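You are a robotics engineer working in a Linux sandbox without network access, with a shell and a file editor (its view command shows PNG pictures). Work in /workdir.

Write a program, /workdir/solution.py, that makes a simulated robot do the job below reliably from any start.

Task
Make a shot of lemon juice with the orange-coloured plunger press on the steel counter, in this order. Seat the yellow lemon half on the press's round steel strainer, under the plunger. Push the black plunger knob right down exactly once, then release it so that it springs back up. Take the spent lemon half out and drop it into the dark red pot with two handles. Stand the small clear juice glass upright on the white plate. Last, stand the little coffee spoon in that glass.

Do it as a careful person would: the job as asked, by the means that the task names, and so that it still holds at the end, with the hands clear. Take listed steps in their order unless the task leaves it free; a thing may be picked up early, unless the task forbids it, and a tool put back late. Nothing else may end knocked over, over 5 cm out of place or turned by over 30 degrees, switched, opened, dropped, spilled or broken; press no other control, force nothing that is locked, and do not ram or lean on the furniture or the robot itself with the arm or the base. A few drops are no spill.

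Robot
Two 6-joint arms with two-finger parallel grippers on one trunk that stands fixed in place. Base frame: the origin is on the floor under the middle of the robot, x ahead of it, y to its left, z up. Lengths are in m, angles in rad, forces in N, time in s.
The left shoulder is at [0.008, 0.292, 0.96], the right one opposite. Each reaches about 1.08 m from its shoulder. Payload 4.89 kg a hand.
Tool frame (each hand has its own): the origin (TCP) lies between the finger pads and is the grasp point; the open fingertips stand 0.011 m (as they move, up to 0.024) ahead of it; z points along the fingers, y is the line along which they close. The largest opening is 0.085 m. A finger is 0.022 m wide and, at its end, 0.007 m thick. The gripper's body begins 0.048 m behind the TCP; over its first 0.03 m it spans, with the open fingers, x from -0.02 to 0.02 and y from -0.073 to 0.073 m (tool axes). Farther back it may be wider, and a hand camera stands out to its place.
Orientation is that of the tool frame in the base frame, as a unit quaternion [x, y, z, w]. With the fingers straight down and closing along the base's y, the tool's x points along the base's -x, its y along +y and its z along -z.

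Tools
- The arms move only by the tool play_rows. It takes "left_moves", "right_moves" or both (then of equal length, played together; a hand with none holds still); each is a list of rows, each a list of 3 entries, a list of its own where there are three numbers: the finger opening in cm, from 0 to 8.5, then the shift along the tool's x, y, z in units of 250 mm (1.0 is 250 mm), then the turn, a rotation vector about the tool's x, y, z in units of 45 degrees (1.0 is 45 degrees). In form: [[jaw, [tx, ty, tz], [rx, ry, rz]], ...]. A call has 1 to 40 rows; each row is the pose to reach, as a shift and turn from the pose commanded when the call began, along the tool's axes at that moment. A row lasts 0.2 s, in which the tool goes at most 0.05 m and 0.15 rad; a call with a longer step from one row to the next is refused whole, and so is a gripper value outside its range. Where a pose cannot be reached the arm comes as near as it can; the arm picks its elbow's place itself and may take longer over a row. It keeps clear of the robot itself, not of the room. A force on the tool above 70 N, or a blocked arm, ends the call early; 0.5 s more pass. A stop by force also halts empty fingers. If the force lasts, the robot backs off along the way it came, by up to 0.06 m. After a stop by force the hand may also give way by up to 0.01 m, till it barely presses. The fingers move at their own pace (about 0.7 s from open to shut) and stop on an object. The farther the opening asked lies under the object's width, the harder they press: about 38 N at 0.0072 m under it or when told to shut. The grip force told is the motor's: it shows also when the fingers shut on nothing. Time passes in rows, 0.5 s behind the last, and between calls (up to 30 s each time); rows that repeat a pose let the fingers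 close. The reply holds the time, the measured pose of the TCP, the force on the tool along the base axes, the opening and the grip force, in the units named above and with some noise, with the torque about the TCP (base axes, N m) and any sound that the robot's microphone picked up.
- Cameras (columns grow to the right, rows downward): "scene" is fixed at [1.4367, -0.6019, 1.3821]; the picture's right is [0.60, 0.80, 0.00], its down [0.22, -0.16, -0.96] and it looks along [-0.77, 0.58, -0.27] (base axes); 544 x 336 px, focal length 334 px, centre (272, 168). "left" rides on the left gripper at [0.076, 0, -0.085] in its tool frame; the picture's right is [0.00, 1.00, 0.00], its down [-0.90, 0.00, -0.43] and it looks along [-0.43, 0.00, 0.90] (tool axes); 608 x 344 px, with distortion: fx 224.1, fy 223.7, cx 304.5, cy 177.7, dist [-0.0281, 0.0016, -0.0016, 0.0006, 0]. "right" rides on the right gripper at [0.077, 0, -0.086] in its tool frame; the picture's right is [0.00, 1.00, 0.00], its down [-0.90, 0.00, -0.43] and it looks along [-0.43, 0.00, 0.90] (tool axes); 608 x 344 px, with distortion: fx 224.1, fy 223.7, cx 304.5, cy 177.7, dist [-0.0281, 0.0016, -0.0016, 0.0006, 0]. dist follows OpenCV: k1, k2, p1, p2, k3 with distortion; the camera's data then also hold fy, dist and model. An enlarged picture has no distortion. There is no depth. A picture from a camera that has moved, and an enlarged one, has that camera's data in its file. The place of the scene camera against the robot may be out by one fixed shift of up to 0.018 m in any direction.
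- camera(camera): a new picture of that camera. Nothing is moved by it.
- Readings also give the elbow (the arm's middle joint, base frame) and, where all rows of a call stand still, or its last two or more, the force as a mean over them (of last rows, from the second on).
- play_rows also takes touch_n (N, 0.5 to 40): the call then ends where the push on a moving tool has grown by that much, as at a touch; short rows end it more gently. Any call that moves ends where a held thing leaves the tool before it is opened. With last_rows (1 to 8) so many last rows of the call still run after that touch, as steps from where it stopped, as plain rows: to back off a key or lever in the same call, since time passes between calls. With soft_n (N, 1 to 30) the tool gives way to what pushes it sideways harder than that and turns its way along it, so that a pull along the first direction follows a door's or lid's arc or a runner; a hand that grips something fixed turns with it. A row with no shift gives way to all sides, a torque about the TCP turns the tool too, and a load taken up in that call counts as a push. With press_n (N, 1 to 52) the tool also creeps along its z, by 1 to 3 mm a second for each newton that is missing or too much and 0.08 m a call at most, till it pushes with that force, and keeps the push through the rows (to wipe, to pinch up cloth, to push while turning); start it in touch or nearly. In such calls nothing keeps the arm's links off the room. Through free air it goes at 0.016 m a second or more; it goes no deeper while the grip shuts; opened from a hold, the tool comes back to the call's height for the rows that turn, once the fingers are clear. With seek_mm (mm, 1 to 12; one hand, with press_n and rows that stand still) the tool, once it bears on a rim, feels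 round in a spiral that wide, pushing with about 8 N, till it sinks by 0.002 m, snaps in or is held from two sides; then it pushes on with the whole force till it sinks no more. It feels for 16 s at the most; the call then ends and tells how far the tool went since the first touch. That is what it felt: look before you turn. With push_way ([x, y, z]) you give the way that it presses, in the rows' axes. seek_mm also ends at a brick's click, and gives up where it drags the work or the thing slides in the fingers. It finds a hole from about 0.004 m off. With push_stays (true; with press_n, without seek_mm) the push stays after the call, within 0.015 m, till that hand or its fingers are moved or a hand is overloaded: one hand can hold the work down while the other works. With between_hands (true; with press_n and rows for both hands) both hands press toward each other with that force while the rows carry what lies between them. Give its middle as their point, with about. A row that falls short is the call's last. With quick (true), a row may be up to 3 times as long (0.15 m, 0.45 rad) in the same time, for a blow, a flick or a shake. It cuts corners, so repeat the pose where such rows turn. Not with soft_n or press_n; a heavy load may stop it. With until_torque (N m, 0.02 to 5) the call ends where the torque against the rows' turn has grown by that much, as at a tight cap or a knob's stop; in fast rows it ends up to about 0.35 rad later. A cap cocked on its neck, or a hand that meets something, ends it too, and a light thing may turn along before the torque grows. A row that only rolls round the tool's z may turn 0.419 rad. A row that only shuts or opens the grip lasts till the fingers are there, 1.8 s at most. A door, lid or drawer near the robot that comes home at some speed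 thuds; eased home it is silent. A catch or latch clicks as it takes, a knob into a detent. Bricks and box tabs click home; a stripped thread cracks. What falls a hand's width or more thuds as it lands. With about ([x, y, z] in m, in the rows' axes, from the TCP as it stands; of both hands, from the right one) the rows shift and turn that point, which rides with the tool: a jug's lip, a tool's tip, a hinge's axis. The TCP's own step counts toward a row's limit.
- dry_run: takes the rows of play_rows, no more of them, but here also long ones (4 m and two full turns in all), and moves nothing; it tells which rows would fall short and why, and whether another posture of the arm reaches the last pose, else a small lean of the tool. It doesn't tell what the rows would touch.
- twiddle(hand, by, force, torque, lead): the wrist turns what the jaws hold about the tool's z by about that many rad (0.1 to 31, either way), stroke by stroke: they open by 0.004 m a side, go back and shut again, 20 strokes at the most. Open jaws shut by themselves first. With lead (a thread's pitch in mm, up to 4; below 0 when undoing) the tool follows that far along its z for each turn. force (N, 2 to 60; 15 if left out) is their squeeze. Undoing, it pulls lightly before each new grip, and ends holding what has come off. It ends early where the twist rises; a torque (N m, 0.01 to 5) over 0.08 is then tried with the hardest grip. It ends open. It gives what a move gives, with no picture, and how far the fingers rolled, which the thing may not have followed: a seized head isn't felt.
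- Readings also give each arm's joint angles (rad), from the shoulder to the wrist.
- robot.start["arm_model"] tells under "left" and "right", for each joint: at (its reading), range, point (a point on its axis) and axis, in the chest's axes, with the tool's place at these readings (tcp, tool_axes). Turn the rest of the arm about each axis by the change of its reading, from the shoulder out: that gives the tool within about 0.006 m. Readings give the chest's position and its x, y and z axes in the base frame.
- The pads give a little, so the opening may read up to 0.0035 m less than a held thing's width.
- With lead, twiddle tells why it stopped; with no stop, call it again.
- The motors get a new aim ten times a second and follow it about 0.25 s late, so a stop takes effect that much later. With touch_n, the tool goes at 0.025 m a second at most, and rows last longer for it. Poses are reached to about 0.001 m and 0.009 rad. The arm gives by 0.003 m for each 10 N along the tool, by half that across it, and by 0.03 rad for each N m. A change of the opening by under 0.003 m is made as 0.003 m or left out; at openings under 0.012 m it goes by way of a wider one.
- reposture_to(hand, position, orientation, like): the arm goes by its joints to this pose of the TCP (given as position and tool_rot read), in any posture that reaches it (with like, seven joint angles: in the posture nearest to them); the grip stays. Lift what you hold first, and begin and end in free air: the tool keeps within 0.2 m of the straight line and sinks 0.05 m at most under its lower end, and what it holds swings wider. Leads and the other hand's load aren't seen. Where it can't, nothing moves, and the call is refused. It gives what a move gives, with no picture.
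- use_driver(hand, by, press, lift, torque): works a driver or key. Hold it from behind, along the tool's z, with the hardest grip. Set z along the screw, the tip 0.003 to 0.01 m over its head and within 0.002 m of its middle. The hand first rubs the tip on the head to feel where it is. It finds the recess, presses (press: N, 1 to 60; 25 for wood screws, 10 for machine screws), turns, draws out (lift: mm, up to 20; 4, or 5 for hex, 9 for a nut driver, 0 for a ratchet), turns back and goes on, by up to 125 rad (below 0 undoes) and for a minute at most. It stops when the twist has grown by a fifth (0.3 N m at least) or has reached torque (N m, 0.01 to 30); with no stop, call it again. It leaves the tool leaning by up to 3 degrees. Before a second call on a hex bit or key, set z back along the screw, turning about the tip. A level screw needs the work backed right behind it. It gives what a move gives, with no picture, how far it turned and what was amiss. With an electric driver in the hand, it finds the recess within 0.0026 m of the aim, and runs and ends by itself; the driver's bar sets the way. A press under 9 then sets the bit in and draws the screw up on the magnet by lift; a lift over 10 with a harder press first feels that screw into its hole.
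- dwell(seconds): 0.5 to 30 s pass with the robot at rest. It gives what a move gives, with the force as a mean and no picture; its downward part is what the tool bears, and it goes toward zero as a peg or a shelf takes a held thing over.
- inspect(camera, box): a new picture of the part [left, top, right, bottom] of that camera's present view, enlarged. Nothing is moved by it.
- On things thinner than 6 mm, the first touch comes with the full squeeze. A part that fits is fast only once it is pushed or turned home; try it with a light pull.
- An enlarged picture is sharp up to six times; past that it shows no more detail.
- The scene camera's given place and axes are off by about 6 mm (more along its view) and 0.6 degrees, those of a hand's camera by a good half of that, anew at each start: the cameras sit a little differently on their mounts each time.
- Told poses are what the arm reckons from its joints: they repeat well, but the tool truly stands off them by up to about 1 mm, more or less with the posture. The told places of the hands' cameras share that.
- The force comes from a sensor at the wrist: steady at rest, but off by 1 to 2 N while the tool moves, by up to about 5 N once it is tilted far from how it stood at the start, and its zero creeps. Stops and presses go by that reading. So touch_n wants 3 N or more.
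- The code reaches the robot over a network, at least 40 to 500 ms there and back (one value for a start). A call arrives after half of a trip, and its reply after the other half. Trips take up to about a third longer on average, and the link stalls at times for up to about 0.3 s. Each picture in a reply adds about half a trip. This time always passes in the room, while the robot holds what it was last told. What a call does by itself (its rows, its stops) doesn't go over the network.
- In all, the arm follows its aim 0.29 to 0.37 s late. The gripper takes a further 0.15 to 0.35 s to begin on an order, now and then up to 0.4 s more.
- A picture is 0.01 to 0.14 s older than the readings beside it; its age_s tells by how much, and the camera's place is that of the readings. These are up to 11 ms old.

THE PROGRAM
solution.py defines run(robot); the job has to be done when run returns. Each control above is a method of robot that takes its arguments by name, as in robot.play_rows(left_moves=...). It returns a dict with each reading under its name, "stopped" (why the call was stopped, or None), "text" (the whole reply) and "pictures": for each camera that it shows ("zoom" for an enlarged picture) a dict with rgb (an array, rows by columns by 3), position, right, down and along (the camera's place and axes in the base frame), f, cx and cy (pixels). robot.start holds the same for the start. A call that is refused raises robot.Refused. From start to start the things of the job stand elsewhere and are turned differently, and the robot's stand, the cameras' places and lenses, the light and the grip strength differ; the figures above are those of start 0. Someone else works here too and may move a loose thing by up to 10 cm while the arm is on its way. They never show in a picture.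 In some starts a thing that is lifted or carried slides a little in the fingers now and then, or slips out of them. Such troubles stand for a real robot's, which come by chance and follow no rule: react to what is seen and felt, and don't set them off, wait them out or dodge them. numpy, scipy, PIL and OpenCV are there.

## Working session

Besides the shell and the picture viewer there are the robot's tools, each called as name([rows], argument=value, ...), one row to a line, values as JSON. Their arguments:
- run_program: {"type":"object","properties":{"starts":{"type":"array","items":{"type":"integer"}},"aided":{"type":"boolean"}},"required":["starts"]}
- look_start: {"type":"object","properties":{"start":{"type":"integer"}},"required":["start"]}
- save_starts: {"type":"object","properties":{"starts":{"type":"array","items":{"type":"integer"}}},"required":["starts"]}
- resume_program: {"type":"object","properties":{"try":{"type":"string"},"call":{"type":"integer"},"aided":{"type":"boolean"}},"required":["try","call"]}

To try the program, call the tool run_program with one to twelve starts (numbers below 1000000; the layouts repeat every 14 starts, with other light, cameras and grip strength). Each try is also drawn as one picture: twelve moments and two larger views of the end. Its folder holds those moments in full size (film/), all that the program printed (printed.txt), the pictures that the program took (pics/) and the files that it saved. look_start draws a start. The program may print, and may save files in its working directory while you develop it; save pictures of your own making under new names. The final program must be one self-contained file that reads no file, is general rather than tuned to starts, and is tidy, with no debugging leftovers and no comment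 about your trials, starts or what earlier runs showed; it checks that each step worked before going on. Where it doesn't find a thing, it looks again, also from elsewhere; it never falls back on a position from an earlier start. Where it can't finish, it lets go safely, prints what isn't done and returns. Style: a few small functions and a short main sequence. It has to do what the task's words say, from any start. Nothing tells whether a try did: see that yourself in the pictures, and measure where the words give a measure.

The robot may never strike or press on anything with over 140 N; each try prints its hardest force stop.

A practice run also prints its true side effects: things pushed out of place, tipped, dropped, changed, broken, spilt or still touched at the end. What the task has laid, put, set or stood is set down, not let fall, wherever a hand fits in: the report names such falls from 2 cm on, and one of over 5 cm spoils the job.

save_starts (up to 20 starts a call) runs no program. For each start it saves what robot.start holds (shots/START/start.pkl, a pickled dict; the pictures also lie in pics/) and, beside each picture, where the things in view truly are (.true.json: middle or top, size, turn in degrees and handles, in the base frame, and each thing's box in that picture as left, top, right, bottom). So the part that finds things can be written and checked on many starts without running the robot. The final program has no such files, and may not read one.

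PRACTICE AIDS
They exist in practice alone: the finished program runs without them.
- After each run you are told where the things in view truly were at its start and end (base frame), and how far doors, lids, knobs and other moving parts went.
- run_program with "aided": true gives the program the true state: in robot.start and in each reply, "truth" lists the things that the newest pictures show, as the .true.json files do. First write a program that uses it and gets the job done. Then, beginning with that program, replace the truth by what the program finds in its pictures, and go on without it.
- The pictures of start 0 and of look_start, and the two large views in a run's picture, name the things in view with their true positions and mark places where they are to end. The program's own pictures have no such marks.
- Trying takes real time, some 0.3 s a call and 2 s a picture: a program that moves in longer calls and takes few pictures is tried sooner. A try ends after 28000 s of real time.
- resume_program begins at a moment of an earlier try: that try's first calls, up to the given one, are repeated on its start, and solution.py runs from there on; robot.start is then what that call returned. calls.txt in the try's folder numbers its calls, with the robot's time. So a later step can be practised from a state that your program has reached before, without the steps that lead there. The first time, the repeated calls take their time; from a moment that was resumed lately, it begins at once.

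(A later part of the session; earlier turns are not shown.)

```bash
cd /workdir && cat build.sh && wc -l dev/*.py && cat dev/p1_motion.py
```

```text
#!/bin/bash
# build.sh final | dev | hybrid
cd /workdir
cat dev/p1_motion.py dev/p2_see.py dev/p3_steps.py > solution.py
[ "$1" != final ] && cat dev/p4_dev.py >> solution.py
[ "$1" = hybrid ] && echo "HYBRID = True" >> solution.py
python -m py_compile solution.py && wc -l solution.py
   325 dev/aided.py
    67 dev/base.py
    48 dev/ds.py
    12 dev/e1.py
    13 dev/e2.py
    19 dev/e3.py
    27 dev/ev.py
    64 dev/fake.py
    63 dev/feas.py
    61 dev/kin.py
   218 dev/motion.py
   299 dev/p1_motion.py
    64 dev/p2_aided.py
   221 dev/p2_see.py
   434 dev/p3_steps.py
   102 dev/p4_dev.py
    21 dev/plans_test.py
    39 dev/t_cal.py
    23 dev/x1.py
  2120 total
"""Make a shot of lemon juice with the plunger press and serve it on the plate with a spoon."""
from contextlib import suppress
from itertools import product

import cv2
import numpy as np
from scipy import ndimage
from scipy.spatial.transform import Rotation as Rot

UP = np.array([0.0, 0.0, 1.0])
AHEAD = np.array([1.0, 0.0, 0.0])
DEG = np.pi / 180

# Heights and sizes of the things, in metres.
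COUNTER = 0.88
BASE_TOP, BASE_R, POST = COUNTER + 0.012, 0.087, 0.0965 * AHEAD
GRATE, STRAINER_R = COUNTER + 0.154, 0.058
KNOB_TOP, STROKE = COUNTER + 0.415, 0.086
PLATE_FLOOR, PLATE_RIM, PLATE_R = COUNTER + 0.009, COUNTER + 0.028, 0.107
POT_RIM, POT_R = COUNTER + 0.12, 0.1
LEMON_R, LEMON_H, SPENT_LEMON_H = 0.029, 0.027, 0.018
GLASS_FOOT_R, GLASS_R, GLASS_TAPER, GLASS_FLOOR = 0.027, 0.033, 0.06, 0.011
SPOON_LENGTH = 0.119
SPOON_SHAPE = np.array([[-59.5, -55.5, 4, 19, 22, 28, 37, 50, 59.5],      # from the handle's end to the bowl's tip
                        [2, 5.5, 2.2, 2.2, 5.5, 10.5, 12.7, 9.5, 1],      # half the width
                        [2, 2, 10, 6, 6.5, 7, 8, 9, 10]]) / 1000          # height as it lies

# The right arm; the left one is its mirror image.
SHOULDER = np.array([0.06, -0.42, 0.96])
UPPER_ARM, FOREARM, WRIST_OFFSET, WRIST_LINK, HAND = 0.425, 0.392, 0.134, 0.1, 0.242
JOINT_LOW = np.array([-2.9, -1.6, 0.25, -1.1, 0.3, -3.02])
JOINT_HIGH = np.array([2.9, 1.9, 2.7, 4.7, 2.47, 3.02])
OPEN = 0.085
EYE = np.array([0.077, 0, -0.0866])
EYE_AXES = np.array([[0, 1, 0], [-0.9025, 0, -0.4307], [-0.4307, 0, 0.9025]])
FRAME, FOCAL, FINGERS_BOX = np.array([608, 344]), 224, [124, 140, 484, 344]
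AZIMUTHS = np.arange(-70, 71, 10) * DEG


class Trouble(Exception):
    """A step did not work."""


# ---------------------------------------------------------------- geometry

def heading(angle):
    return np.stack([np.cos(angle), np.sin(angle), 0 * angle], axis=-1)


def bearing(vector):
    return np.arctan2(vector[1], vector[0])


def at(point, z):
    return np.array([point[0], point[1], z])


def apart(a, b):
    return np.hypot(a[0] - b[0], a[1] - b[1])


def grid(*ranges):
    return np.array(list(product(*[np.linspace(*r) for r in ranges])))


def aim(azimuth, pitch, camera=1):
    """Tool axes for fingers that close level; the camera is above them (1) or below (-1)."""
    z = heading(azimuth) * np.cos(pitch) - UP * np.sin(pitch)
    x = camera * (heading(azimuth) * np.sin(pitch) + UP * np.cos(pitch))
    return np.column_stack([x, np.cross(z, x), z])


def moved(pose, by):
    return pose[0] + by, pose[1]


def route(poses, step, turn):
    """Closely spaced poses along the straight ways between the given ones, without the first."""
    way = []
    for (p0, R0), (p1, R1) in zip(poses, poses[1:]):
        spin = Rot.from_matrix(R0.T @ R1).as_rotvec()
        n = int(np.ceil(max(1, np.linalg.norm(p1 - p0) / step, np.linalg.norm(spin) / turn)))
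        way += [(p0 + (p1 - p0) * t, R0 @ Rot.from_rotvec(spin * t).as_matrix()) for t in np.arange(1, n + 1) / n]
    return way


def tip_reach(opening):
    """How far the fingertips stand ahead of the TCP."""
    return 0.011 + 0.013 * np.sqrt(max(0.0, 1 - (opening / OPEN) ** 2))


# ---------------------------------------------------------------- one arm

class Arm:
    """An arm and its camera. Its wrist hangs under the hand or, flipped, stands over it."""

    def __init__(self, robot, side):
        self.robot, self.side, self.jaw = robot, side, OPEN
        self.mirror = np.array([1, 1 if side == 'right' else -1, 1])
        self.eye_shift, self.eye_turn, self.eye_trust = np.zeros(3), np.eye(3), 0.0
        self.carried = []
        self.read(robot.start)

    def read(self, reply):
        self.p = np.array(reply[self.side + '_position'])
        self.R = Rot.from_quat(reply[self.side + '_tool_rot']).as_matrix()
        self.q = np.delete(reply[self.side + '_joint angles'], 2)
        self.flipped = bool(self.q[4] < 0)
        self.force = np.array(reply[self.side + '_contact_force'])
        self.width, self.squeeze = reply[self.side + '_gripper_width'], reply[self.side + '_grasp_force']
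        return reply

    def forward(self, q):
        """The tool's place and axes, and points along the forearm and wrist."""
        out, inward = heading(q[0]), heading(q[0] + np.pi / 2)
        elbow = SHOULDER + UPPER_ARM * (np.sin(q[1]) * out + np.cos(q[1]) * UP)
        end = elbow + FOREARM * (np.sin(q[1] + q[2]) * out + np.cos(q[1] + q[2]) * UP)
        slope = q[3] - q[1] - q[2]
        link = np.cos(slope) * out + np.sin(slope) * UP
        z = np.sin(q[4]) * np.cross(inward, link) + np.cos(q[4]) * inward
        x = -link * np.cos(q[5]) - np.cross(z, link) * np.sin(q[5])
        wrist = end + WRIST_OFFSET * inward
        bones = np.vstack([np.linspace(elbow, end, 8), np.linspace(end - 0.02 * inward, wrist, 4),
                           np.linspace(wrist - 0.025 * link, wrist + WRIST_LINK * link, 4)]) * self.mirror
        x, z = x * self.mirror, z * self.mirror
        return bones[-1] + HAND * z, np.column_stack([x, np.cross(z, x), z]), bones

    def inverse(self, pose, flipped):
        """Joint angles for a pose with the elbow up, or None."""
        x, z = pose[1][:, 0] * self.mirror, pose[1][:, 2] * self.mirror
        centre = pose[0] * self.mirror - HAND * z - SHOULDER
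        swing = bearing(centre) - np.arcsin(min(1, WRIST_OFFSET / np.hypot(*centre[:2])))
        out = heading(swing)
        slope = np.arctan2(z @ out, -z[2]) - np.pi * flipped
        link = np.cos(slope) * out + np.sin(slope) * UP
        far, high = (centre - WRIST_LINK * link) @ out, centre[2] - WRIST_LINK * link[2]
        stretch = (far ** 2 + high ** 2 - UPPER_ARM ** 2 - FOREARM ** 2) / (2 * UPPER_ARM * FOREARM)
        bend = np.arccos(np.clip(stretch, -1, 1))
        lean = np.arctan2(far, high) - np.arctan2(FOREARM * np.sin(bend), UPPER_ARM + FOREARM * np.cos(bend))
        q = np.array([swing, lean, bend, slope + lean + bend, np.arccos(z @ heading(swing + np.pi / 2)),
                      np.arctan2(-x @ np.cross(z, link), -x @ link)])
        return q * [1, 1, 1, 1, 1 - 2 * flipped, 1] if np.all((q > JOINT_LOW) & (q < JOINT_HIGH)) else None

    def swing(self, *stations):
        """Poses along the way by the joints through the given joint angles."""
        poses, stations = [(self.p, self.R)], [self.q, *stations]
        for a, b in zip(stations, stations[1:]):
            n = int(np.ceil(max(1, np.linalg.norm((b - a)[:3]) / 0.04, np.linalg.norm(b - a) / 0.11)))
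            poses += [self.forward(q)[:2] for q in np.linspace(a, b, n + 1)[1:]]
        return route(poses, 0.048, 0.145)

    def rows(self, poses, **options):
        moves = [[float(100 * self.jaw), (self.R.T @ (p - self.p) / 0.25).tolist(),
                  (Rot.from_matrix(self.R.T @ R).as_rotvec() / (45 * DEG)).tolist()] for p, R in poses]
        reply = self.read(self.robot.play_rows(**{self.side + '_moves': moves}, **options))
        reached = np.argmin([np.linalg.norm(p - self.p) for p, _ in poses])
        self.carried = self.carried + poses[:reached + 1] if self.holds() else []
        return reply

    def play(self, poses, **options):
        """Run through closely spaced poses; tells whether a touch ended the move."""
        for first in range(0, len(poses), 22):
            reply = self.rows(poses[first:first + 22], **options)
            if reply['stopped'] and 'as much as was asked' in reply['stopped']:
                return True
            if reply['stopped']:
                raise Trouble(reply['stopped'].split(';')[0])
            if 'out of reach' in reply['text'] and np.linalg.norm(self.p - poses[first:first + 22][-1][0]) > 0.008:
                raise Trouble('a pose is out of reach')
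        return False

    def go(self, *poses, step=0.035, **options):
        return self.play(route([(self.p, self.R), *poses], step, 0.13), **options)

    def shift(self, by, **options):
        return self.go((self.p + by, self.R), **options)

    def creep(self, *poses, slack=0.0, step=0.005):
        """Go slowly where nothing should be met, or only within slack of the end."""
        if self.go(*poses, step=step, touch_n=6) and np.linalg.norm(self.p - poses[-1][0]) > slack:
            raise Trouble('something is in the way')

    def grip(self, jaw):
        self.jaw = jaw
        self.rows([(self.p, self.R)] * 4)

    def holds(self, narrowest=0.002):
        return self.squeeze > 4 and self.width > narrowest

    def prepare(self, jaw):
        """Set the opening for the next move, unless something is held."""
        self.jaw = self.jaw if self.holds() else jaw

    def rest(self, flipped, azimuth=None):
        """The parking pose in front of the counter, with the camera on it."""
        if flipped:
            return np.array([0.5, -0.35, 1.3]) * self.mirror, aim(15 * DEG * self.mirror[1], 20 * DEG)
        return np.array([0.47, -0.4, 1.3]) * self.mirror, aim(azimuth or 20 * DEG * self.mirror[1], 56 * DEG, -1)

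    def is_parked(self):
        return np.linalg.norm(self.p - self.rest(self.flipped)[0]) < 0.01

    def flip(self):
        """Change the wrist's posture between the two parking poses."""
        self.go(self.rest(self.flipped))
        p, R = self.rest(not self.flipped)
        self.read(self.robot.reposture_to(hand=self.side, position=p.tolist(), orientation=Rot.from_matrix(R).as_quat().tolist(),
                                          like=np.insert(self.inverse((p, R), not self.flipped), 2, 0).tolist()))

    def zoom(self, box):
        return self.robot.inspect(camera=self.side, box=np.ravel(box).astype(int).tolist())['pictures']['zoom']

    def picture(self, spot):
        """A picture of what stands round the spot, enlarged if that is far away; a parked hand first turns toward it."""
        toward = np.clip(bearing(spot[:3] - self.p), -50 * DEG, 50 * DEG)
        if self.is_parked() and not self.flipped and abs(toward - bearing(self.R[:, 2])) > 10 * DEG:
            self.go(self.rest(False, toward))
        *across, depth = EYE_AXES @ (self.R.T @ (spot[:3] + 0.04 * UP - self.p) - EYE)
        half = FRAME * np.clip(FOCAL * 0.17 / max(depth, 0.01) / FRAME[1], 0.1, 0.5)
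        middle = np.clip(FRAME / 2 + FOCAL * np.array(across) / max(depth, 0.01), half, FRAME - half)
        return Picture(self.zoom([middle - half, middle + half]), self.eye_turn @ (EYE + self.eye_shift), EYE_AXES @ self.eye_turn.T)

    def calibrate(self):
        """Learn from the open fingers where the camera sits; the clearest picture counts."""
        if self.width > OPEN - 0.001:
            trust, shift = camera_shift(Picture(self.zoom(FINGERS_BOX), EYE, EYE_AXES))
            if trust > self.eye_trust:
                self.eye_trust, self.eye_shift = trust, shift

    def align(self, seen, known):
        """Learn how the camera is turned from a far place that it saw beside where that is known to be."""
        turn, _ = Rot.align_vectors(self.R.T @ (known - self.p), self.R.T @ (seen - self.p))
        self.eye_turn = turn.as_matrix() @ self.eye_turn


# ---------------------------------------------------------------- keeping clear

def hand_outline(opening):
    """Points on the fingers, the gripper's body, its connector box and the camera, in the tool frame."""
    tip, half = tip_reach(opening), opening / 2
    finger = np.vstack([grid((-0.011, 0.011, 2), (half, half + 0.008, 2), (tip, tip - 0.038, 4)),
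                        grid((-0.015, 0.015, 2), (half, half + 0.032, 3), (tip - 0.05, tip - 0.05, 1))])
    body = grid((-0.02, 0.02, 2), (-0.073, 0.073, 9), (-0.048, -0.095, 4))
    barrel = [0.0385 * heading(a) + z * UP for a in np.arange(16) * np.pi / 8 for z in (-0.106, -0.13, -0.16, -0.2)]
    box = grid((-0.055, -0.037, 2), (-0.018, 0.018, 2), (-0.084, -0.122, 3))
    camera = [(x, y, z) for y in (-0.015, 0, 0.015) for x, z in (
        (0.1, -0.108), (0.076, -0.119), (0.066, -0.097), (0.079, -0.091), (0.092, -0.085), (0.05, -0.111))]
    return np.vstack([finger, finger * [1, -1, 1], body, barrel, box, camera])


WHOLE_HAND = hand_outline(OPEN)
WITHOUT_FINGERS = WHOLE_HAND[WHOLE_HAND[:, 2] < -0.045]


def distance(points, places):
    """How far each point is from the counter and from what stands on or over it."""
    x, y, z = (points - COUNTER * UP).T
    if 'press' not in places:
        return z

    def radius(centre):
        return np.hypot(x - centre[0], y - centre[1])

    def corner(a, b):
        return np.hypot(np.maximum(a, 0), np.maximum(b, 0)) + np.minimum(np.maximum(a, b), 0)

    def cylinder(centre, r, bottom, top):
        return corner(radius(centre) - r, np.maximum(z - top, bottom - z))

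    press = places['press']
    counter = corner(press[0] - 0.245 - x, z - 0.035 * (y < press[1] - 0.56))
    shelf = corner(press[0] - 0.02 - x, np.maximum(0.53 - z, press[1] + 0.18 - y))
    pumps = corner(press[0] + 0.17 - x, np.maximum(z - 0.3, y - press[1] + 0.15))
    funnel = np.maximum(cylinder(press, STRAINER_R, 0.118, 0.16), 0.574 * (radius(press) - 0.007) - 0.819 * (z - 0.118))
    cup = np.maximum(cylinder(press, 0.043, 0.245, 0.272), 0.7 * (radius(press) - 0.043 + z - 0.252))
    gaps = [counter, shelf, pumps, funnel, cup, cylinder(press, BASE_R, -1, 0.017), cylinder(press + POST, 0.015, -1, 0.305),
            cylinder(press, 0.02, 0.27, 0.305), cylinder(press, 0.008, 0.27, 0.4), cylinder(press, 0.03, 0.395, 0.415)]
    if 'pot' in places:
        gaps += [corner(np.abs(radius(places['pot']) - POT_R + 0.003) - 0.003, z - 0.12),
                 corner(np.abs(radius(places['pot']) - 0.122) - 0.023, np.abs(z - 0.083) - 0.013)]
    for name, r, top in (('plate', 0.11, 0.028), ('lemon', LEMON_R, 0.036), ('glass', GLASS_R, 0.112)):
        if name in places:
            gaps.append(cylinder(places[name], r, -1, top))
    return np.min(gaps, axis=0)


def risk(arm, flipped, poses, places, outline):
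    """Grows as the hand or the arm comes near things along the poses; endless where the arm cannot follow them."""
    angles = [arm.inverse(pose, flipped) for pose in poses]
    if any(q is None for q in angles) or np.abs(np.diff(angles, axis=0)).max(initial=0) > 2:
        return np.inf
    hand = distance(np.vstack([p + outline @ R.T for p, R in poses]), places).reshape(len(poses), -1).min(axis=1)
    links = distance(np.vstack([arm.forward(q)[2] for q in angles]), places).reshape(len(poses), -1).min(axis=1) - 0.055
    return np.inf if min(hand.min(), links.min()) < -0.005 else np.sum(np.exp(-hand / 0.007) + np.exp(-links / 0.012))


def drawn_in(q):
    """The same heading and hand, with the arm folded back from the counter."""
    return np.array([q[0], -0.15, 1.95, max(JOINT_LOW[3], q[3] - q[1] - q[2] + 1.8), q[4], q[5]])
```

```bash
cd /workdir && cat dev/p2_see.py
```

```text
# ---------------------------------------------------------------- pictures

AROUND = heading(np.arange(48) * np.pi / 24)


class Picture:
    """A white-balanced picture from a hand's camera, whose mount in the tool frame is given."""

    def __init__(self, data, eye, eye_axes):
        self.R = np.column_stack([data['right'], data['down'], data['along']]) @ EYE_AXES
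        self.p = data['position'] - self.R @ EYE
        self.eye, self.axes = self.p + self.R @ eye, eye_axes @ self.R.T
        self.f, self.centre = data['f'], complex(data['cx'] - 0.5, data['cy'] - 0.5)
        rgb = data['rgb'].astype(np.float32)
        low, high = rgb.min(axis=2), rgb.max(axis=2)
        grey = np.median(rgb[(low > 0.55 * high) & (high < 235)], axis=0)
        self.light = np.log(rgb.mean(axis=2) + 10)
        self.rgb = cv2.GaussianBlur(rgb * grey.mean() / grey, (0, 0), 0.8)
        self.hue, self.saturation, _ = cv2.split(cv2.cvtColor(self.rgb, cv2.COLOR_RGB2HSV))

    def pixels(self, points):
        """Where points appear, as column + i row."""
        right, down, depth = np.moveaxis((points - self.eye) @ self.axes.T, -1, 0)
        return self.centre + self.f * (right + 1j * down) / np.maximum(depth, 0.01)

    def pixel_size(self, point):
        return np.linalg.norm(point - self.eye) / self.f

    def sample(self, image, points):
        pixels = self.pixels(points)
        return ndimage.map_coordinates(image, [pixels.imag, pixels.real], order=1, cval=np.nan)

    def tint(self, hue, spread):
        off = (self.hue - hue + 180) % 360 - 180
        return np.exp(-(off / spread) ** 4) * ramp(self.saturation, 0.22, 0.5)

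    def outline(self, profile, places, margin):
        """Points just inside and just outside the outline of a round thing (radii and heights) at each place."""
        r, z = np.array(profile).T
        away = (places - self.eye)[:, None]
        ring = np.argmax(((away * AROUND).sum(axis=2, keepdims=True) + r) / (-away[..., 2:] - z), axis=2)
        return [places[:, None] + (r[ring, None] + out) * AROUND + z[ring, None] * UP for out in (-margin, margin)]

    def along_lines(self, edges, lines):
        """How well the edges follow each piece of the given lines, from -1 to 1."""
        turn = np.diff(self.pixels(lines), axis=-1) ** 2
        return np.nan_to_num(-np.real(self.sample(edges, (lines[..., 1:, :] + lines[..., :-1, :]) / 2) * np.abs(turn) / turn))


def ramp(values, low, high):
    return np.nan_to_num(np.clip((values - low) / (high - low), 0, 1))


def edge_map(image, blur, contrast):
    """Twice the direction of the slope at each pixel, as a complex number that nears size 1 at a clear edge."""
    slope = blur * (ndimage.gaussian_filter(image, blur, order=(0, 1)) + 1j * ndimage.gaussian_filter(image, blur, order=(1, 0)))
    faint = contrast + 2 * np.nanpercentile(np.abs(slope), 30)
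    return ndimage.gaussian_filter(slope ** 2, blur) / (ndimage.gaussian_filter(np.abs(slope) ** 2, blur) + faint ** 2)


def camera_shift(picture):
    """How clearly the edges of the open fingers show, and how far they put the camera from its told place."""
    pad = np.array([[(11, 50, 8), (11, 50, -25)], [(11, 44, 8), (11, 44, -25)], [(8, 43, 10.5), (-6, 43, 10.5)],
                    [(-11, 43, 5), (-11, 43, -25)], [(11, 45, 10.5), (11, 49, 10.5)], [(11, 45, -27), (11, 49, -27)]]) / 1000
    lines = np.linspace(*np.vstack([pad, pad * [1, -1, 1]]).swapaxes(0, 1), 6, axis=1)
    shift = np.zeros(3)
    for step, count in ((0.0015, 9), (0.0005, 6), (0.00015, 4)):
        edges = edge_map(picture.light, max(0.8, 0.6 * step / picture.pixel_size(picture.p)), 0.1)
        shifts = shift + grid(*[(-step * count, step * count, 2 * count + 1)] * 3)
        seen = picture.p + (lines - shifts[:, None, None]) @ picture.R.T
        scores = np.maximum(picture.along_lines(edges, seen), 0).mean(axis=(1, 2))
        shift = shifts[np.argmax(scores)]
    return scores.max(), shift


# ---------------------------------------------------------------- finding things
# A finder searches round a spot and gives a score, over 1 for a good match, and the place of the thing's foot.

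def ground(points, places):
    """The points, brought down on the counter, the plate or the press's base."""
    z = np.full(points.shape[:-1], COUNTER)
    for name, radii, heights in (('plate', (0.07, PLATE_R), (PLATE_FLOOR, PLATE_RIM)), ('press', (0, BASE_R), (BASE_TOP, BASE_TOP))):
        if name in places:
            z = np.maximum(z, np.interp(np.linalg.norm((points - places[name])[..., :2], axis=-1), radii, heights, right=0))
    return np.concatenate([points[..., :2], z[..., None]], axis=-1)


def scan(rate, spot, reach, first_step, places=None):
    """The best rated place within reach of a spot, at its height or else on the ground, in ever finer steps."""
    for step in (first_step, 0.002, 0.0007):
        span = (-reach, reach, int(2 * reach / step) + 1)
        spots = spot + grid(span, span, (0, 0, 1))
        spots = spots if places is None else ground(spots, places)
        scores = rate(spots, step)
        spot, reach = spots[np.argmax(scores)], 2 * step
    return scores.max(), spot


def round_thing(picture, image, profile, compare, least_margin=0.002):
    """Rates places by comparing the image just inside and outside a round thing's outline."""
    def rate(spots, step):
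        margin = max(least_margin, step, 2.5 * picture.pixel_size(spots.mean(axis=0)))
        return compare(*[picture.sample(image, points) for points in picture.outline(profile, spots, margin)]).mean(axis=1)
    return rate


def stands_out(inside, outside):
    return ramp(inside - outside, 0, 1)


def find_press(picture, spot, reach, places):
    orange = picture.tint(27, 12)
    score, base = scan(round_thing(picture, orange, [(BASE_R, -0.006), (BASE_R - 0.005, 0)], stands_out), at(spot, BASE_TOP), reach, 0.006)
    post = np.nan_to_num(picture.sample(picture.tint(24, 14), np.linspace(base + POST, base + POST + 0.09 * UP)))
    return score * (0.5 + 0.5 * post.mean()) / 0.36, base


def find_plate(picture, spot, reach, places):
    def brighter(inside, outside):
        return ramp(inside - outside, 0, 0.35) * ramp(inside, 4.5, 5.0)

    white = picture.light - 2 * np.maximum(picture.saturation - 0.2, 0)
    score, place = scan(round_thing(picture, white, [(PLATE_R, PLATE_RIM - COUNTER)], brighter, 0.005), at(spot, COUNTER), reach, 0.006)
    return score / 0.5, place


def find_pot(picture, spot, reach, places):
    def bluer(inside, outside):
        return ramp(inside - outside, 0, 0.12) * ramp(inside, 0, 0.05)

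    red, _, blue = cv2.split(picture.rgb)
    rate = round_thing(picture, (blue - red) / (blue + red + 20), [(POT_R - 0.005, POT_RIM - COUNTER)], bluer, 0.007)
    score, place = scan(rate, at(spot, COUNTER), reach, 0.006)
    return score / 0.4, place


def find_lemon(picture, spot, reach, places):
    finds = []
    for height in (LEMON_H, SPENT_LEMON_H):
        dome = [(LEMON_R * np.cos(a), height * np.sin(a)) for a in np.linspace(0, 1.4, 8)]
        rate = round_thing(picture, picture.tint(52, 15), dome, stands_out)
        finds.append(scan(rate, spot, reach, 0.005, places))
        if apart(spot, places['press']) < reach + STRAINER_R:
            finds.append(scan(rate, at(places['press'], GRATE), 0.03, 0.005))
    score, place = max(finds, key=lambda find: find[0])
    return score / 0.35, place


def find_glass(picture, spot, reach, places):
    """The clear glass shows only as thin lines along its sides and round its foot, with calm beside them."""
    edges = edge_map(picture.light, max(0.9, 0.0006 / picture.pixel_size(spot)), 0.002)
    heights = np.linspace(0.004, 0.09, 16)[:, None]

    def rate(spots, step):
        toward = (picture.eye - spots).T
        flank = np.arccos(np.minimum(1, (GLASS_FOOT_R + GLASS_TAPER * toward[2]) / np.hypot(*toward[:2])))
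        flanks = heading(bearing(toward)[:, None] + flank[:, None] * [-1, 1])[:, :, None]
        front = heading(bearing(toward)[:, None] + flank[:, None] * np.linspace(-1, 1, 13))

        def sides(out):
            return picture.along_lines(edges, spots[:, None, None] + flanks * (GLASS_FOOT_R + GLASS_TAPER * heights + out) + heights * UP)

        def foot(out, up):
            return picture.along_lines(edges, spots[:, None] + front * (GLASS_FOOT_R + out) + up * UP).mean(axis=1)

        walls = ((sides(0) + sides(-0.0025)) / 2 - 0.8 * np.maximum(sides(0.004), 0)).mean(axis=2)
        return (walls.min(axis=1) + walls.mean(axis=1)) / 2 + 0.2 * (foot(-0.001, 0.001) + foot(-0.004, 0.005) - foot(0.005, 0))

    score, place = scan(rate, spot, reach, 0.002, places)
    return score / 0.3, place


def find_spoon(picture, spot, reach, places):
    """Match the spoon's outline, at every turn, with a view from above; the place ends with its heading toward the bowl."""
    half, step = int((reach + 0.07) / 0.0012), 0.0012
    span = (-half * step, half * step, 2 * half + 1)
    floor = ground(spot + grid(span, span, (0, 0, 1)), places).reshape(span[2], span[2], 3).swapaxes(0, 1)
    edges = np.nan_to_num(edge_map(picture.sample(picture.light, floor), 0.8, 0.008))
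    along = np.linspace(-1, 1, 41) * SPOON_LENGTH / 2
    width, height = [np.interp(along, SPOON_SHAPE[0], values) for values in SPOON_SHAPE[1:]]
    away = (spot - picture.eye) / (picture.eye[2] - spot[2])

    def kernel(turn, margin, weight):
        side = along * (1 + margin / 0.05) + 1j * (width + margin)
        loop = np.r_[side, side[::-1].conj()] * np.exp(1j * turn) + np.r_[height, height[::-1]] * complex(*away[:2])
        cells, image = np.round((loop[1:] + loop[:-1]) / 2 / step) + 75 + 75j, np.zeros((151, 151), complex)
        np.add.at(image, (cells.imag.astype(int).clip(0, 150), cells.real.astype(int).clip(0, 150)), weight(np.diff(loop)) / len(cells))
        return image

    def correlate(image, weights):
        return cv2.filter2D(image.astype(np.float32), -1, weights.astype(np.float32), borderType=cv2.BORDER_CONSTANT)

    finds = []
    for turn in np.arange(0, 360, 3) * DEG:
        rim = kernel(turn, 0, lambda pieces: -(pieces / np.abs(pieces)) ** 2)
        scores = (correlate(edges.real, rim.real) + correlate(edges.imag, rim.imag)
                  - 0.6 * correlate(np.abs(edges), kernel(turn, 0.009, np.ones_like).real))[58:-58, 58:-58]
        row, column = np.unravel_index(scores.argmax(), scores.shape)
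        finds.append((scores.max() / 0.2, np.r_[floor[row + 58, column + 58], turn]))
    return max(finds, key=lambda find: find[0])


FINDERS = dict(press=find_press, plate=find_plate, pot=find_pot, lemon=find_lemon, glass=find_glass, spoon=find_spoon)


def has_juice(picture, glass):
    """Juice is a yellower disc than the base round the glass."""
    hue = (picture.hue + 180) % 360
    inside, beside = [picture.sample(hue, glass + r * AROUND + z * UP) for r, z in ((0.012, 0.016), (0.045, 0))]
    return np.nanmedian(inside) - np.nanmedian(beside) > 4


def spoon_stands_in(picture, glass):
    """The handle shows as a line from the glass's middle up over its rim."""
    edges = edge_map(picture.light, max(0.9, 0.001 / picture.pixel_size(glass)), 0.01)
    feet = glass + GLASS_FLOOR * UP + grid((-0.012, 0.012, 9), (-0.012, 0.012, 9), (0, 0, 1))[:, None]
    rims = glass + 0.1 * UP + GLASS_R * AROUND
    lines = np.linspace(feet + 0.5 * (rims - feet), feet + 1.25 * (rims - feet), 16, axis=2)
    return picture.along_lines(edges, lines).mean(axis=2).max() > 0.6
```

```bash
cd /workdir && cat dev/p3_steps.py
```

```text
# ---------------------------------------------------------------- both arms and what they know

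class Cell:
    def __init__(self, robot):
        self.robot, self.places, self.pushed = robot, {}, False
        self.arms = Arm(robot, 'right'), Arm(robot, 'left')

    def other(self, arm):
        return self.arms[arm is self.arms[0]]

    def best(self, way, choices, outline, flips=(False,), but=None, dislike=lambda *choice: 0):
        """The arm, posture and choice whose way, a list of poses, has the least risk and strain."""
        places = {name: place for name, place in self.places.items() if name != but}
        plans = []
        for arm, flipped, choice in product([arm for arm in self.arms if arm.holds()] or self.arms, flips, choices):
            poses = way(*choice)
            angles = [arm.inverse(pose, flipped) for pose in poses]
            if all(q is not None for q in angles):
                _, _, bend, _, turn, roll = np.abs(angles).T
                cost = np.mean(0.3 * (turn - np.pi / 2) ** 2 + 0.3 / bend + 0.01 * roll) + 0.2 * flipped
                cost += risk(arm, flipped, poses[:1] + route(poses, 0.04, 0.3), places, outline) + dislike(*choice)
                plans.append((cost, arm, flipped, choice))
        cost, *plan = min(plans, key=lambda plan: plan[0], default=[np.inf])
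        if cost == np.inf:
            raise Trouble('there is no clear way to reach it')
        return plan

    def travel(self, arm, pose):
        """Go through free air by the joints, drawing the arm in if the direct way is not clear."""
        goal = arm.inverse(pose, arm.flipped)
        if goal is None:
            raise Trouble('a pose is out of reach')
        ways = [arm.swing(*stations, goal) for stations in (
            [], [drawn_in(goal)], [drawn_in(arm.q)], [drawn_in(arm.q), drawn_in(goal)])]
        costs = [0.01 * len(way) + risk(arm, arm.flipped, way[1:-1] or way, self.places, hand_outline(arm.jaw)) for way in ways]
        if min(costs) == np.inf:
            raise Trouble('the way is not clear')
        arm.play(ways[np.argmin(costs)])
        arm.go(pose)

    def park(self, arm, flipped=False):
        """Stand in front of the counter with the camera on it."""
        arm.prepare(OPEN)
        if not arm.is_parked():
            self.travel(arm, arm.rest(arm.flipped))
        if arm.flipped != flipped:
            arm.flip()

    def bring(self, arm, flipped, pose, jaw=OPEN):
        self.park(self.other(arm))
        if arm.flipped != flipped:
            self.park(arm, flipped)
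        arm.prepare(jaw)
        self.travel(arm, pose)
        arm.calibrate()

    def watcher(self, spot):
        """The arm on the spot's side, parked."""
        arm = self.arms[int(spot[1] > 0.05)]
        self.park(arm)
        return arm

    def view(self, spot, elevation, away):
        """Point a camera at the spot from close by; returns that arm."""
        def way(azimuth, camera):
            R = aim(azimuth, elevation - camera * 15 * DEG, camera)
            return [(spot[:3] - away * aim(azimuth, elevation)[:, 2] - R @ EYE, R)]

        choices = list(product((0, -20 * DEG, 20 * DEG), (-1, 1)))
        arm, flipped, choice = self.best(way, choices, WHOLE_HAND, dislike=lambda _, camera: camera < 0)
        self.bring(arm, flipped, way(*choice)[0])
        return arm

    def sees(self, name, views, reach=0.13):
        """Look for a thing in each view, an arm and a spot, and note the best match; from afar only a clear change counts."""
        finds = [(*FINDERS[name](arm.picture(spot), spot[:3], reach, self.places), arm.is_parked()) for arm, spot in views]
        score, place, afar = max(finds, key=lambda find: find[0])
        if score > 1 and not (afar and name in self.places and np.linalg.norm(place - self.places[name]) < 0.02):
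            self.places[name] = place
        return score > 1

    def look(self, name, arm, needed=True):
        """Find a thing anew with this arm's camera or else the other's; tells how far it is from its last place."""
        before = self.places[name]
        if not any(self.sees(name, [(eyes, before)]) for eyes in (arm, self.other(arm))) and needed:
            raise Trouble(f'the {name} is not where it was')
        return apart(self.places[name], before)

    def search(self, name):
        """Find a thing near its last place, else anywhere on the counter, else from closer by."""
        known = [self.places[name]] if name in self.places else []
        middle = at(self.places.get('press', 0.9 * AHEAD) - 0.05 * AHEAD, COUNTER)
        spots = [middle + [0, y, 0] for y in (-0.55, -0.25, 0.05, 0.35)]
        if known and self.sees(name, ((self.watcher(spot), spot) for spot in known)):
            return
        if self.sees(name, ((self.watcher(spot), spot) for spot in spots), 0.2):
            return
        for spot in known + [self.places['pot']] * (name == 'lemon') + spots[::-1]:
            if self.sees(name, [(self.view(spot, 70 * DEG, 0.4), spot)], 0.2):
                return
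        raise Trouble(f'the {name} cannot be found')

    def reach(self, name, way, choices, outline, **preferences):
        """Go to the first pose of the best way and look from there, until the thing lies as the way expects."""
        for _ in range(3):
            arm, flipped, choice = self.best(way, choices, outline, but=name, **preferences)
            self.bring(arm, flipped, way(*choice)[0])
            if self.look(name, arm) < 0.015:
                return arm, choice
            self.look('plate', self.other(arm), needed=False)
        raise Trouble(f'the {name} does not stay in one place')

    def hover(self, arm, pose, name, eyes, step):
        """Carry what is held to a pose that depends on where a thing is, until a new look finds the thing unmoved."""
        for _ in range(3):
            arm.go(pose(), step=step)
            if self.look(name, eyes, needed=False) < 0.015:
                break
        arm.go(pose(), step=step)

    def let_go(self):
        """Take whatever is held back to where it was picked up, open the hands, back away and park."""
        for arm in self.arms:
            if arm.holds():
                arm.go(*arm.carried[::-1], step=0.02)
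            if arm.p[0] > 0.52:
                arm.grip(OPEN)
                arm.shift(0.01 * UP - 0.1 * arm.R[:, 2], step=0.005, touch_n=10)
            self.park(arm)


# ---------------------------------------------------------------- handling the glass

def glass_path(start, end, press):
    """Places of the glass's foot: it passes under the funnel from the front, between the bolts, and over the plate's rim."""
    high, sliding = PLATE_RIM + 0.025, at(press, BASE_TOP + 0.002)

    def exit_from(place):
        if apart(place, press) < 0.06:
            return [at(place, sliding[2]), sliding - 0.055 * AHEAD, at(press - 0.115 * AHEAD, high)]
        between = heading(bearing(place - press)) - AHEAD
        return [at(place, high), at(press + 0.14 * heading(bearing(between)), high)]

    if max(apart(start, press), apart(end, press)) < 0.06:
        return [start, at(start, sliding[2]), at(end, sliding[2]), end]
    return [start, *exit_from(start), *exit_from(end)[::-1], end]


def carry_glass(cell, goal, height):
    """Take the glass by its sides and stand it on the middle of the press's base or of the plate."""
    def way(azimuth, pitch, turn):
        feet = glass_path(cell.places['glass'], at(cell.places[goal], height), cell.places['press'])
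        turns = [0] * (len(feet) - 2) + [turn] * 2
        poses = [(foot + 0.066 * UP - 0.008 * heading(azimuth + t), aim(azimuth + t, pitch)) for foot, t in zip(feet, turns)]
        return [moved(poses[0], -0.11 * heading(azimuth)), *poses, moved(poses[-1], 0.005 * UP - 0.08 * heading(azimuth + turn))]

    turns = (0,) if goal == 'press' else (0, -25 * DEG, 25 * DEG)
    choices = list(product(AZIMUTHS, (8 * DEG, 15 * DEG, 28 * DEG), turns))
    arm, choice = cell.reach('glass', way, choices, WHOLE_HAND, flips=(True, False))
    ready, grasp, *path, over, _, _ = way(*choice)
    arm.go(moved(grasp, 0.55 * (ready[0] - grasp[0])))
    arm.creep(grasp, slack=0.006)
    arm.grip(0.04)
    if not arm.holds(0.052):
        raise Trouble('the glass is not in the fingers')
    arm.creep(*path[:3], *([] if path[3:] else [over]))
    arm.go(*path[3:], over, step=0.012)
    if goal == 'plate':
        cell.hover(arm, lambda: way(*choice)[-3], 'plate', cell.other(arm), 0.01)
    stand, away = way(*choice)[-2:]
    if not arm.go(moved(stand, -0.008 * UP), step=0.002, touch_n=4) or arm.p[2] > stand[0][2] + 0.013:
        raise Trouble(f'the glass does not come to stand on the {goal}')
    arm.grip(OPEN)
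    cell.places['glass'] = at(cell.places[goal], height)
    arm.go(away, step=0.015)
    cell.look('glass', arm)


# ---------------------------------------------------------------- handling the lemon

def lemon_poses(place, azimuth):
    """Poses before, over and at a lemon; the fingertips' low corners pinch it at its cut edge."""
    on_strainer = place[2] > GRATE - 0.01
    R, ahead = aim(azimuth, (31 if on_strainer else 37) * DEG), heading(azimuth)
    pinch = place + 0.002 * ahead + (0.002 if on_strainer else 0.001) * UP - R @ [-0.011, 0, tip_reach(2 * LEMON_R)], R
    if on_strainer:
        return [moved(pinch, 0.016 * UP - 0.115 * ahead), moved(pinch, 0.016 * UP - 0.004 * ahead), pinch]
    return [moved(pinch, 0.08 * UP - 0.04 * ahead), moved(pinch, 0.035 * UP), pinch]


def take_lemon(cell, ends):
    """Pick the lemon up so that the hand can go on to one of the ends; returns the arm and the end's azimuth."""
    def way(azimuth, last):
        before, over, pinch = lemon_poses(cell.places['lemon'], azimuth)
        end = ends(last)
        return [before, over, pinch, over, before, (at(before[0], max(before[0][2], end[0][0][2])), before[1]), *end]

    def under_fingers(azimuth, _):
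        tips = cell.places['lemon'] + grid((-0.012, 0.004, 2), (-0.046, 0.046, 2), (0, 0, 1)) @ Rot.from_rotvec(-azimuth * UP).as_matrix()
        return 100 * max(0, ground(tips, cell.places)[:, 2].max() - cell.places['lemon'][2] - 0.003)

    choices = [(first, last) for first, last in product(AZIMUTHS, AZIMUTHS) if abs(first - last) < 65 * DEG]
    arm, choice = cell.reach('lemon', way, choices, WITHOUT_FINGERS, dislike=under_fingers)
    before, over, pinch, _, _, raised, *_ = way(*choice)
    arm.jaw = 0.074
    arm.go(moved(over, 0.4 * (before[0] - over[0])), step=0.015)
    arm.creep(over)
    if arm.go(pinch, step=0.003, touch_n=3) and arm.p[2] > pinch[0][2] + 0.001:
        arm.shift(0.002 * UP)
        arm.grip(0.062)
        arm.go(pinch, step=0.002, touch_n=3)
    for jaw in (0.02, 0.02) if cell.pushed else (0.046, 0.042, 0.038):
        arm.grip(jaw)
        if arm.squeeze > 17:
            break
    if not arm.holds(0.025):
        raise Trouble('the lemon is not in the fingers')
    arm.go(over, step=0.006)
    arm.go(before, raised, step=0.02)
    return arm, choice[1]


# ---------------------------------------------------------------- handling the plunger and the spoon

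def bear_down(cell, arm):
    """Push the knob down as hard as the wrist allows, easing sideways with it; returns how far it went."""
    free = arm.force
    if not arm.shift(-0.04 * UP, step=0.003, touch_n=3):
        raise Trouble('the knob was not met')
    top, cell.pushed = arm.p[2], True
    arm.shift(-0.058 * UP, step=0.008)
    for _ in range(20):
        if np.linalg.norm(arm.force) > 62 or top - arm.p[2] > STROKE:
            break
        arm.shift(0.0003 * (arm.force - free) * [1, 1, 0] - min(0.008, (66 - arm.force[2]) / 2500) * UP, step=0.002)
    arm.read(cell.robot.dwell(seconds=1.5))
    return top - arm.p[2]


def take_spoon(cell):
    """Pinch the end of the handle from above; returns the arm and, in its tool frame, the spoon's tip and direction."""
    def way(camera):
        along = heading(cell.places['spoon'][3])
        end = ground(cell.places['spoon'][:3] - (SPOON_LENGTH / 2 - 0.013) * along, cell.places)
        shoulder = SHOULDER * [1, -np.sign(end[1]), 1]
        outward, lean = heading(bearing(end - shoulder)), np.clip((apart(end, shoulder) - 0.87) / 0.22, 0, 0.5)
        R = Rot.from_rotvec(lean * np.cross(outward, UP)).as_matrix() @ aim(bearing(along), 90 * DEG, camera)
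        pinch = end - tip_reach(0.025) * R[:, 2] + 0.012 * np.sin(lean) * UP, R
        return [moved(pinch, 0.06 * UP - 0.025 * outward), pinch, moved(pinch, 0.16 * UP - 0.08 * outward)]

    arm, choice = cell.reach('spoon', way, [(1,), (-1,)], WITHOUT_FINGERS)
    ready, pinch, raised = way(*choice)
    arm.jaw = 0.025
    arm.go(moved(pinch, 0.025 * UP), step=0.012)
    arm.creep(moved(pinch, 0.006 * UP), slack=0.01)
    arm.go(moved(pinch, -0.004 * UP), step=0.001, touch_n=3)
    arm.shift(0.001 * UP)
    arm.grip(0.0)
    if not arm.holds():
        raise Trouble('the spoon is not in the fingers')
    spoon, along = cell.places['spoon'][:3], heading(cell.places['spoon'][3])
    tip, along = arm.R.T @ (spoon + SPOON_LENGTH / 2 * along + 0.005 * UP - arm.p), arm.R.T @ along
    arm.go(ready, raised, step=0.015)
    return arm, tip, along


# ---------------------------------------------------------------- the steps

def find_the_press(cell):
    for arm in cell.arms:
        cell.park(arm)
        arm.calibrate()
    for name in ('press', 'plate', 'pot'):
        cell.search(name)
    close = cell.view(cell.places['press'], 45 * DEG, 0.3)
    cell.look('press', close)
    press = cell.places['press']
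    cell.sees('glass', [(close, press)])
    for arm in cell.arms:
        cell.park(arm)
        score, seen = find_press(arm.picture(press), press, 0.04, cell.places)
        if score > 1:
            arm.align(seen, press)


def put_the_glass_under_the_spout(cell):
    cell.search('glass')
    if apart(cell.places['glass'], cell.places['press']) > 0.014:
        carry_glass(cell, 'press', BASE_TOP)
    if apart(cell.places['glass'], cell.places['press']) > 0.014:
        raise Trouble('the glass stands beside the spout')


def lemon_is_seated(cell):
    return np.linalg.norm(cell.places['lemon'] - at(cell.places['press'], GRATE)) < 0.011


def seat_the_lemon(cell):
    def ends(azimuth):
        return lemon_poses(at(cell.places['press'], GRATE), azimuth)

    cell.search('lemon')
    if lemon_is_seated(cell):
        return
    arm, azimuth = take_lemon(cell, ends)
    before, over, seat = ends(azimuth)
    arm.go(before, moved(over, 0.4 * (before[0] - over[0])), step=0.025)
    arm.creep(over)
    arm.go(seat, step=0.0015, touch_n=3)
    arm.grip(0.074)
    cell.places['lemon'] = at(cell.places['press'], GRATE)
    arm.go(moved(over, 0.15 * (before[0] - over[0])), before, step=0.015)
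    cell.look('lemon', arm)
    if not lemon_is_seated(cell):
        raise Trouble('the lemon does not lie on the middle of the strainer')


def push_the_plunger_once(cell):
    def way(azimuth, pitch):
        R = aim(azimuth, pitch, -1)
        over = at(cell.places['press'], KNOB_TOP + 0.025) - R @ [0.011, 0, tip_reach(0)], R
        return [moved(over, -0.1 * heading(azimuth)), over, moved(over, -0.13 * UP)]

    if cell.pushed:
        return
    put_the_glass_under_the_spout(cell)
    seat_the_lemon(cell)
    arm, flipped, choice = cell.best(way, list(product(AZIMUTHS, (15 * DEG, 25 * DEG))), WITHOUT_FINGERS)
    ready, over, _ = way(*choice)
    cell.bring(arm, flipped, ready, 0.0)
    arm.go(over)
    try:
        if max(cell.look(name, cell.other(arm)) for name in ('lemon', 'glass')) > 0.02:
            raise Trouble('the lemon or the glass has been moved')
        bear_down(cell, arm)
    finally:
        arm.shift(max(0, over[0][2] - arm.p[2]) * UP, step=0.01)
        arm.go(ready, step=0.02)


def see_the_juice_and_the_plunger_up(cell):
    cell.search('glass')
    if not any(has_juice(arm.picture(cell.places['glass']), cell.places['glass']) for arm in cell.arms):
        raise Trouble('there is no juice in the glass')
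    cell.search('lemon')


def drop_the_lemon_into_the_pot(cell):
    def ends(azimuth):
        inside = at(cell.places['pot'], COUNTER + 0.062) + 0.03 * heading(azimuth), aim(azimuth, 65 * DEG)
        return [moved(inside, 0.125 * UP - 0.01 * heading(azimuth)), inside]

    cell.search('lemon')
    if apart(cell.places['lemon'], cell.places['pot']) > POT_R:
        arm, azimuth = take_lemon(cell, ends)
        cell.hover(arm, lambda: ends(azimuth)[0], 'pot', arm, 0.025)
        above, inside = ends(azimuth)
        arm.creep(inside, slack=0.05)
        arm.grip(0.074)
        cell.places['lemon'] = cell.places['pot']
        arm.go(above, step=0.025)
        cell.look('lemon', arm)
    if apart(cell.places['lemon'], cell.places['pot']) > POT_R:
        raise Trouble('the lemon is not in the pot')
    del cell.places['lemon']


def stand_the_glass_on_the_plate(cell):
    cell.search('glass')
    if apart(cell.places['glass'], cell.places['plate']) > 0.035:
        carry_glass(cell, 'plate', PLATE_FLOOR)
    if apart(cell.places['glass'], cell.places['plate']) > 0.035:
        raise Trouble('the glass does not stand on the plate')


def spoon_is_in(cell):
    glass = cell.places['glass']
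    return all(spoon_stands_in(arm.picture(glass), glass) for arm in cell.arms)


def stand_the_spoon_in_the_glass(cell):
    def way(azimuth):
        R = aim(azimuth, np.arcsin(along[2]) + 17 * DEG, -np.sign(along[0]))
        stand = cell.places['glass'] + GLASS_FLOOR * UP - 0.008 * heading(azimuth) - R @ tip, R
        over = moved(stand, 0.135 * UP + 0.006 * heading(azimuth))
        return [over, moved(over, -0.04 * UP), stand, moved(stand, 0.04 * UP - 0.08 * heading(azimuth))]

    stand_the_glass_on_the_plate(cell)
    cell.search('spoon')
    arm, tip, along = take_spoon(cell)
    _, flipped, (azimuth,) = cell.best(way, [(azimuth,) for azimuth in AZIMUTHS], WITHOUT_FINGERS)
    cell.bring(arm, flipped, way(azimuth)[0])
    cell.hover(arm, lambda: way(azimuth)[0], 'glass', cell.other(arm), 0.02)
    _, mouth, stand, away = way(azimuth)
    arm.go(mouth, step=0.015)
    arm.go(moved(stand, -0.003 * UP), step=0.003, touch_n=3)
    if arm.p[2] > stand[0][2] + 0.015:
        raise Trouble('the spoon does not go into the glass')
    arm.grip(0.025)
    arm.go(away, step=0.015)
    cell.park(arm)
    if not spoon_is_in(cell):
        raise Trouble('the spoon does not stand in the glass')


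def attempt(cell, step):
    """Try a step a few times, each time from the parking places and with a new look at what stands in the way."""
    for _ in range(5):
        try:
            cell.let_go()
            if step is not find_the_press:
                cell.search('plate')
                cell.search('pot')
            step(cell)
            for arm in cell.arms:
                cell.park(arm)
            return True
        except (Trouble, cell.robot.Refused) as trouble:
            print(f"{step.__name__.replace('_', ' ')}: {trouble}")
    return False


def run(robot):
    cell = Cell(robot)
    steps = [find_the_press, put_the_glass_under_the_spout, seat_the_lemon, push_the_plunger_once, see_the_juice_and_the_plunger_up,
             drop_the_lemon_into_the_pot, stand_the_glass_on_the_plate, stand_the_spoon_in_the_glass]
    while steps and attempt(cell, steps[0]):
        steps.pop(0)
    for step in steps:
        print('Not done:', step.__name__.replace('_', ' '))
    with suppress(Trouble, robot.Refused):
        cell.let_go()
```

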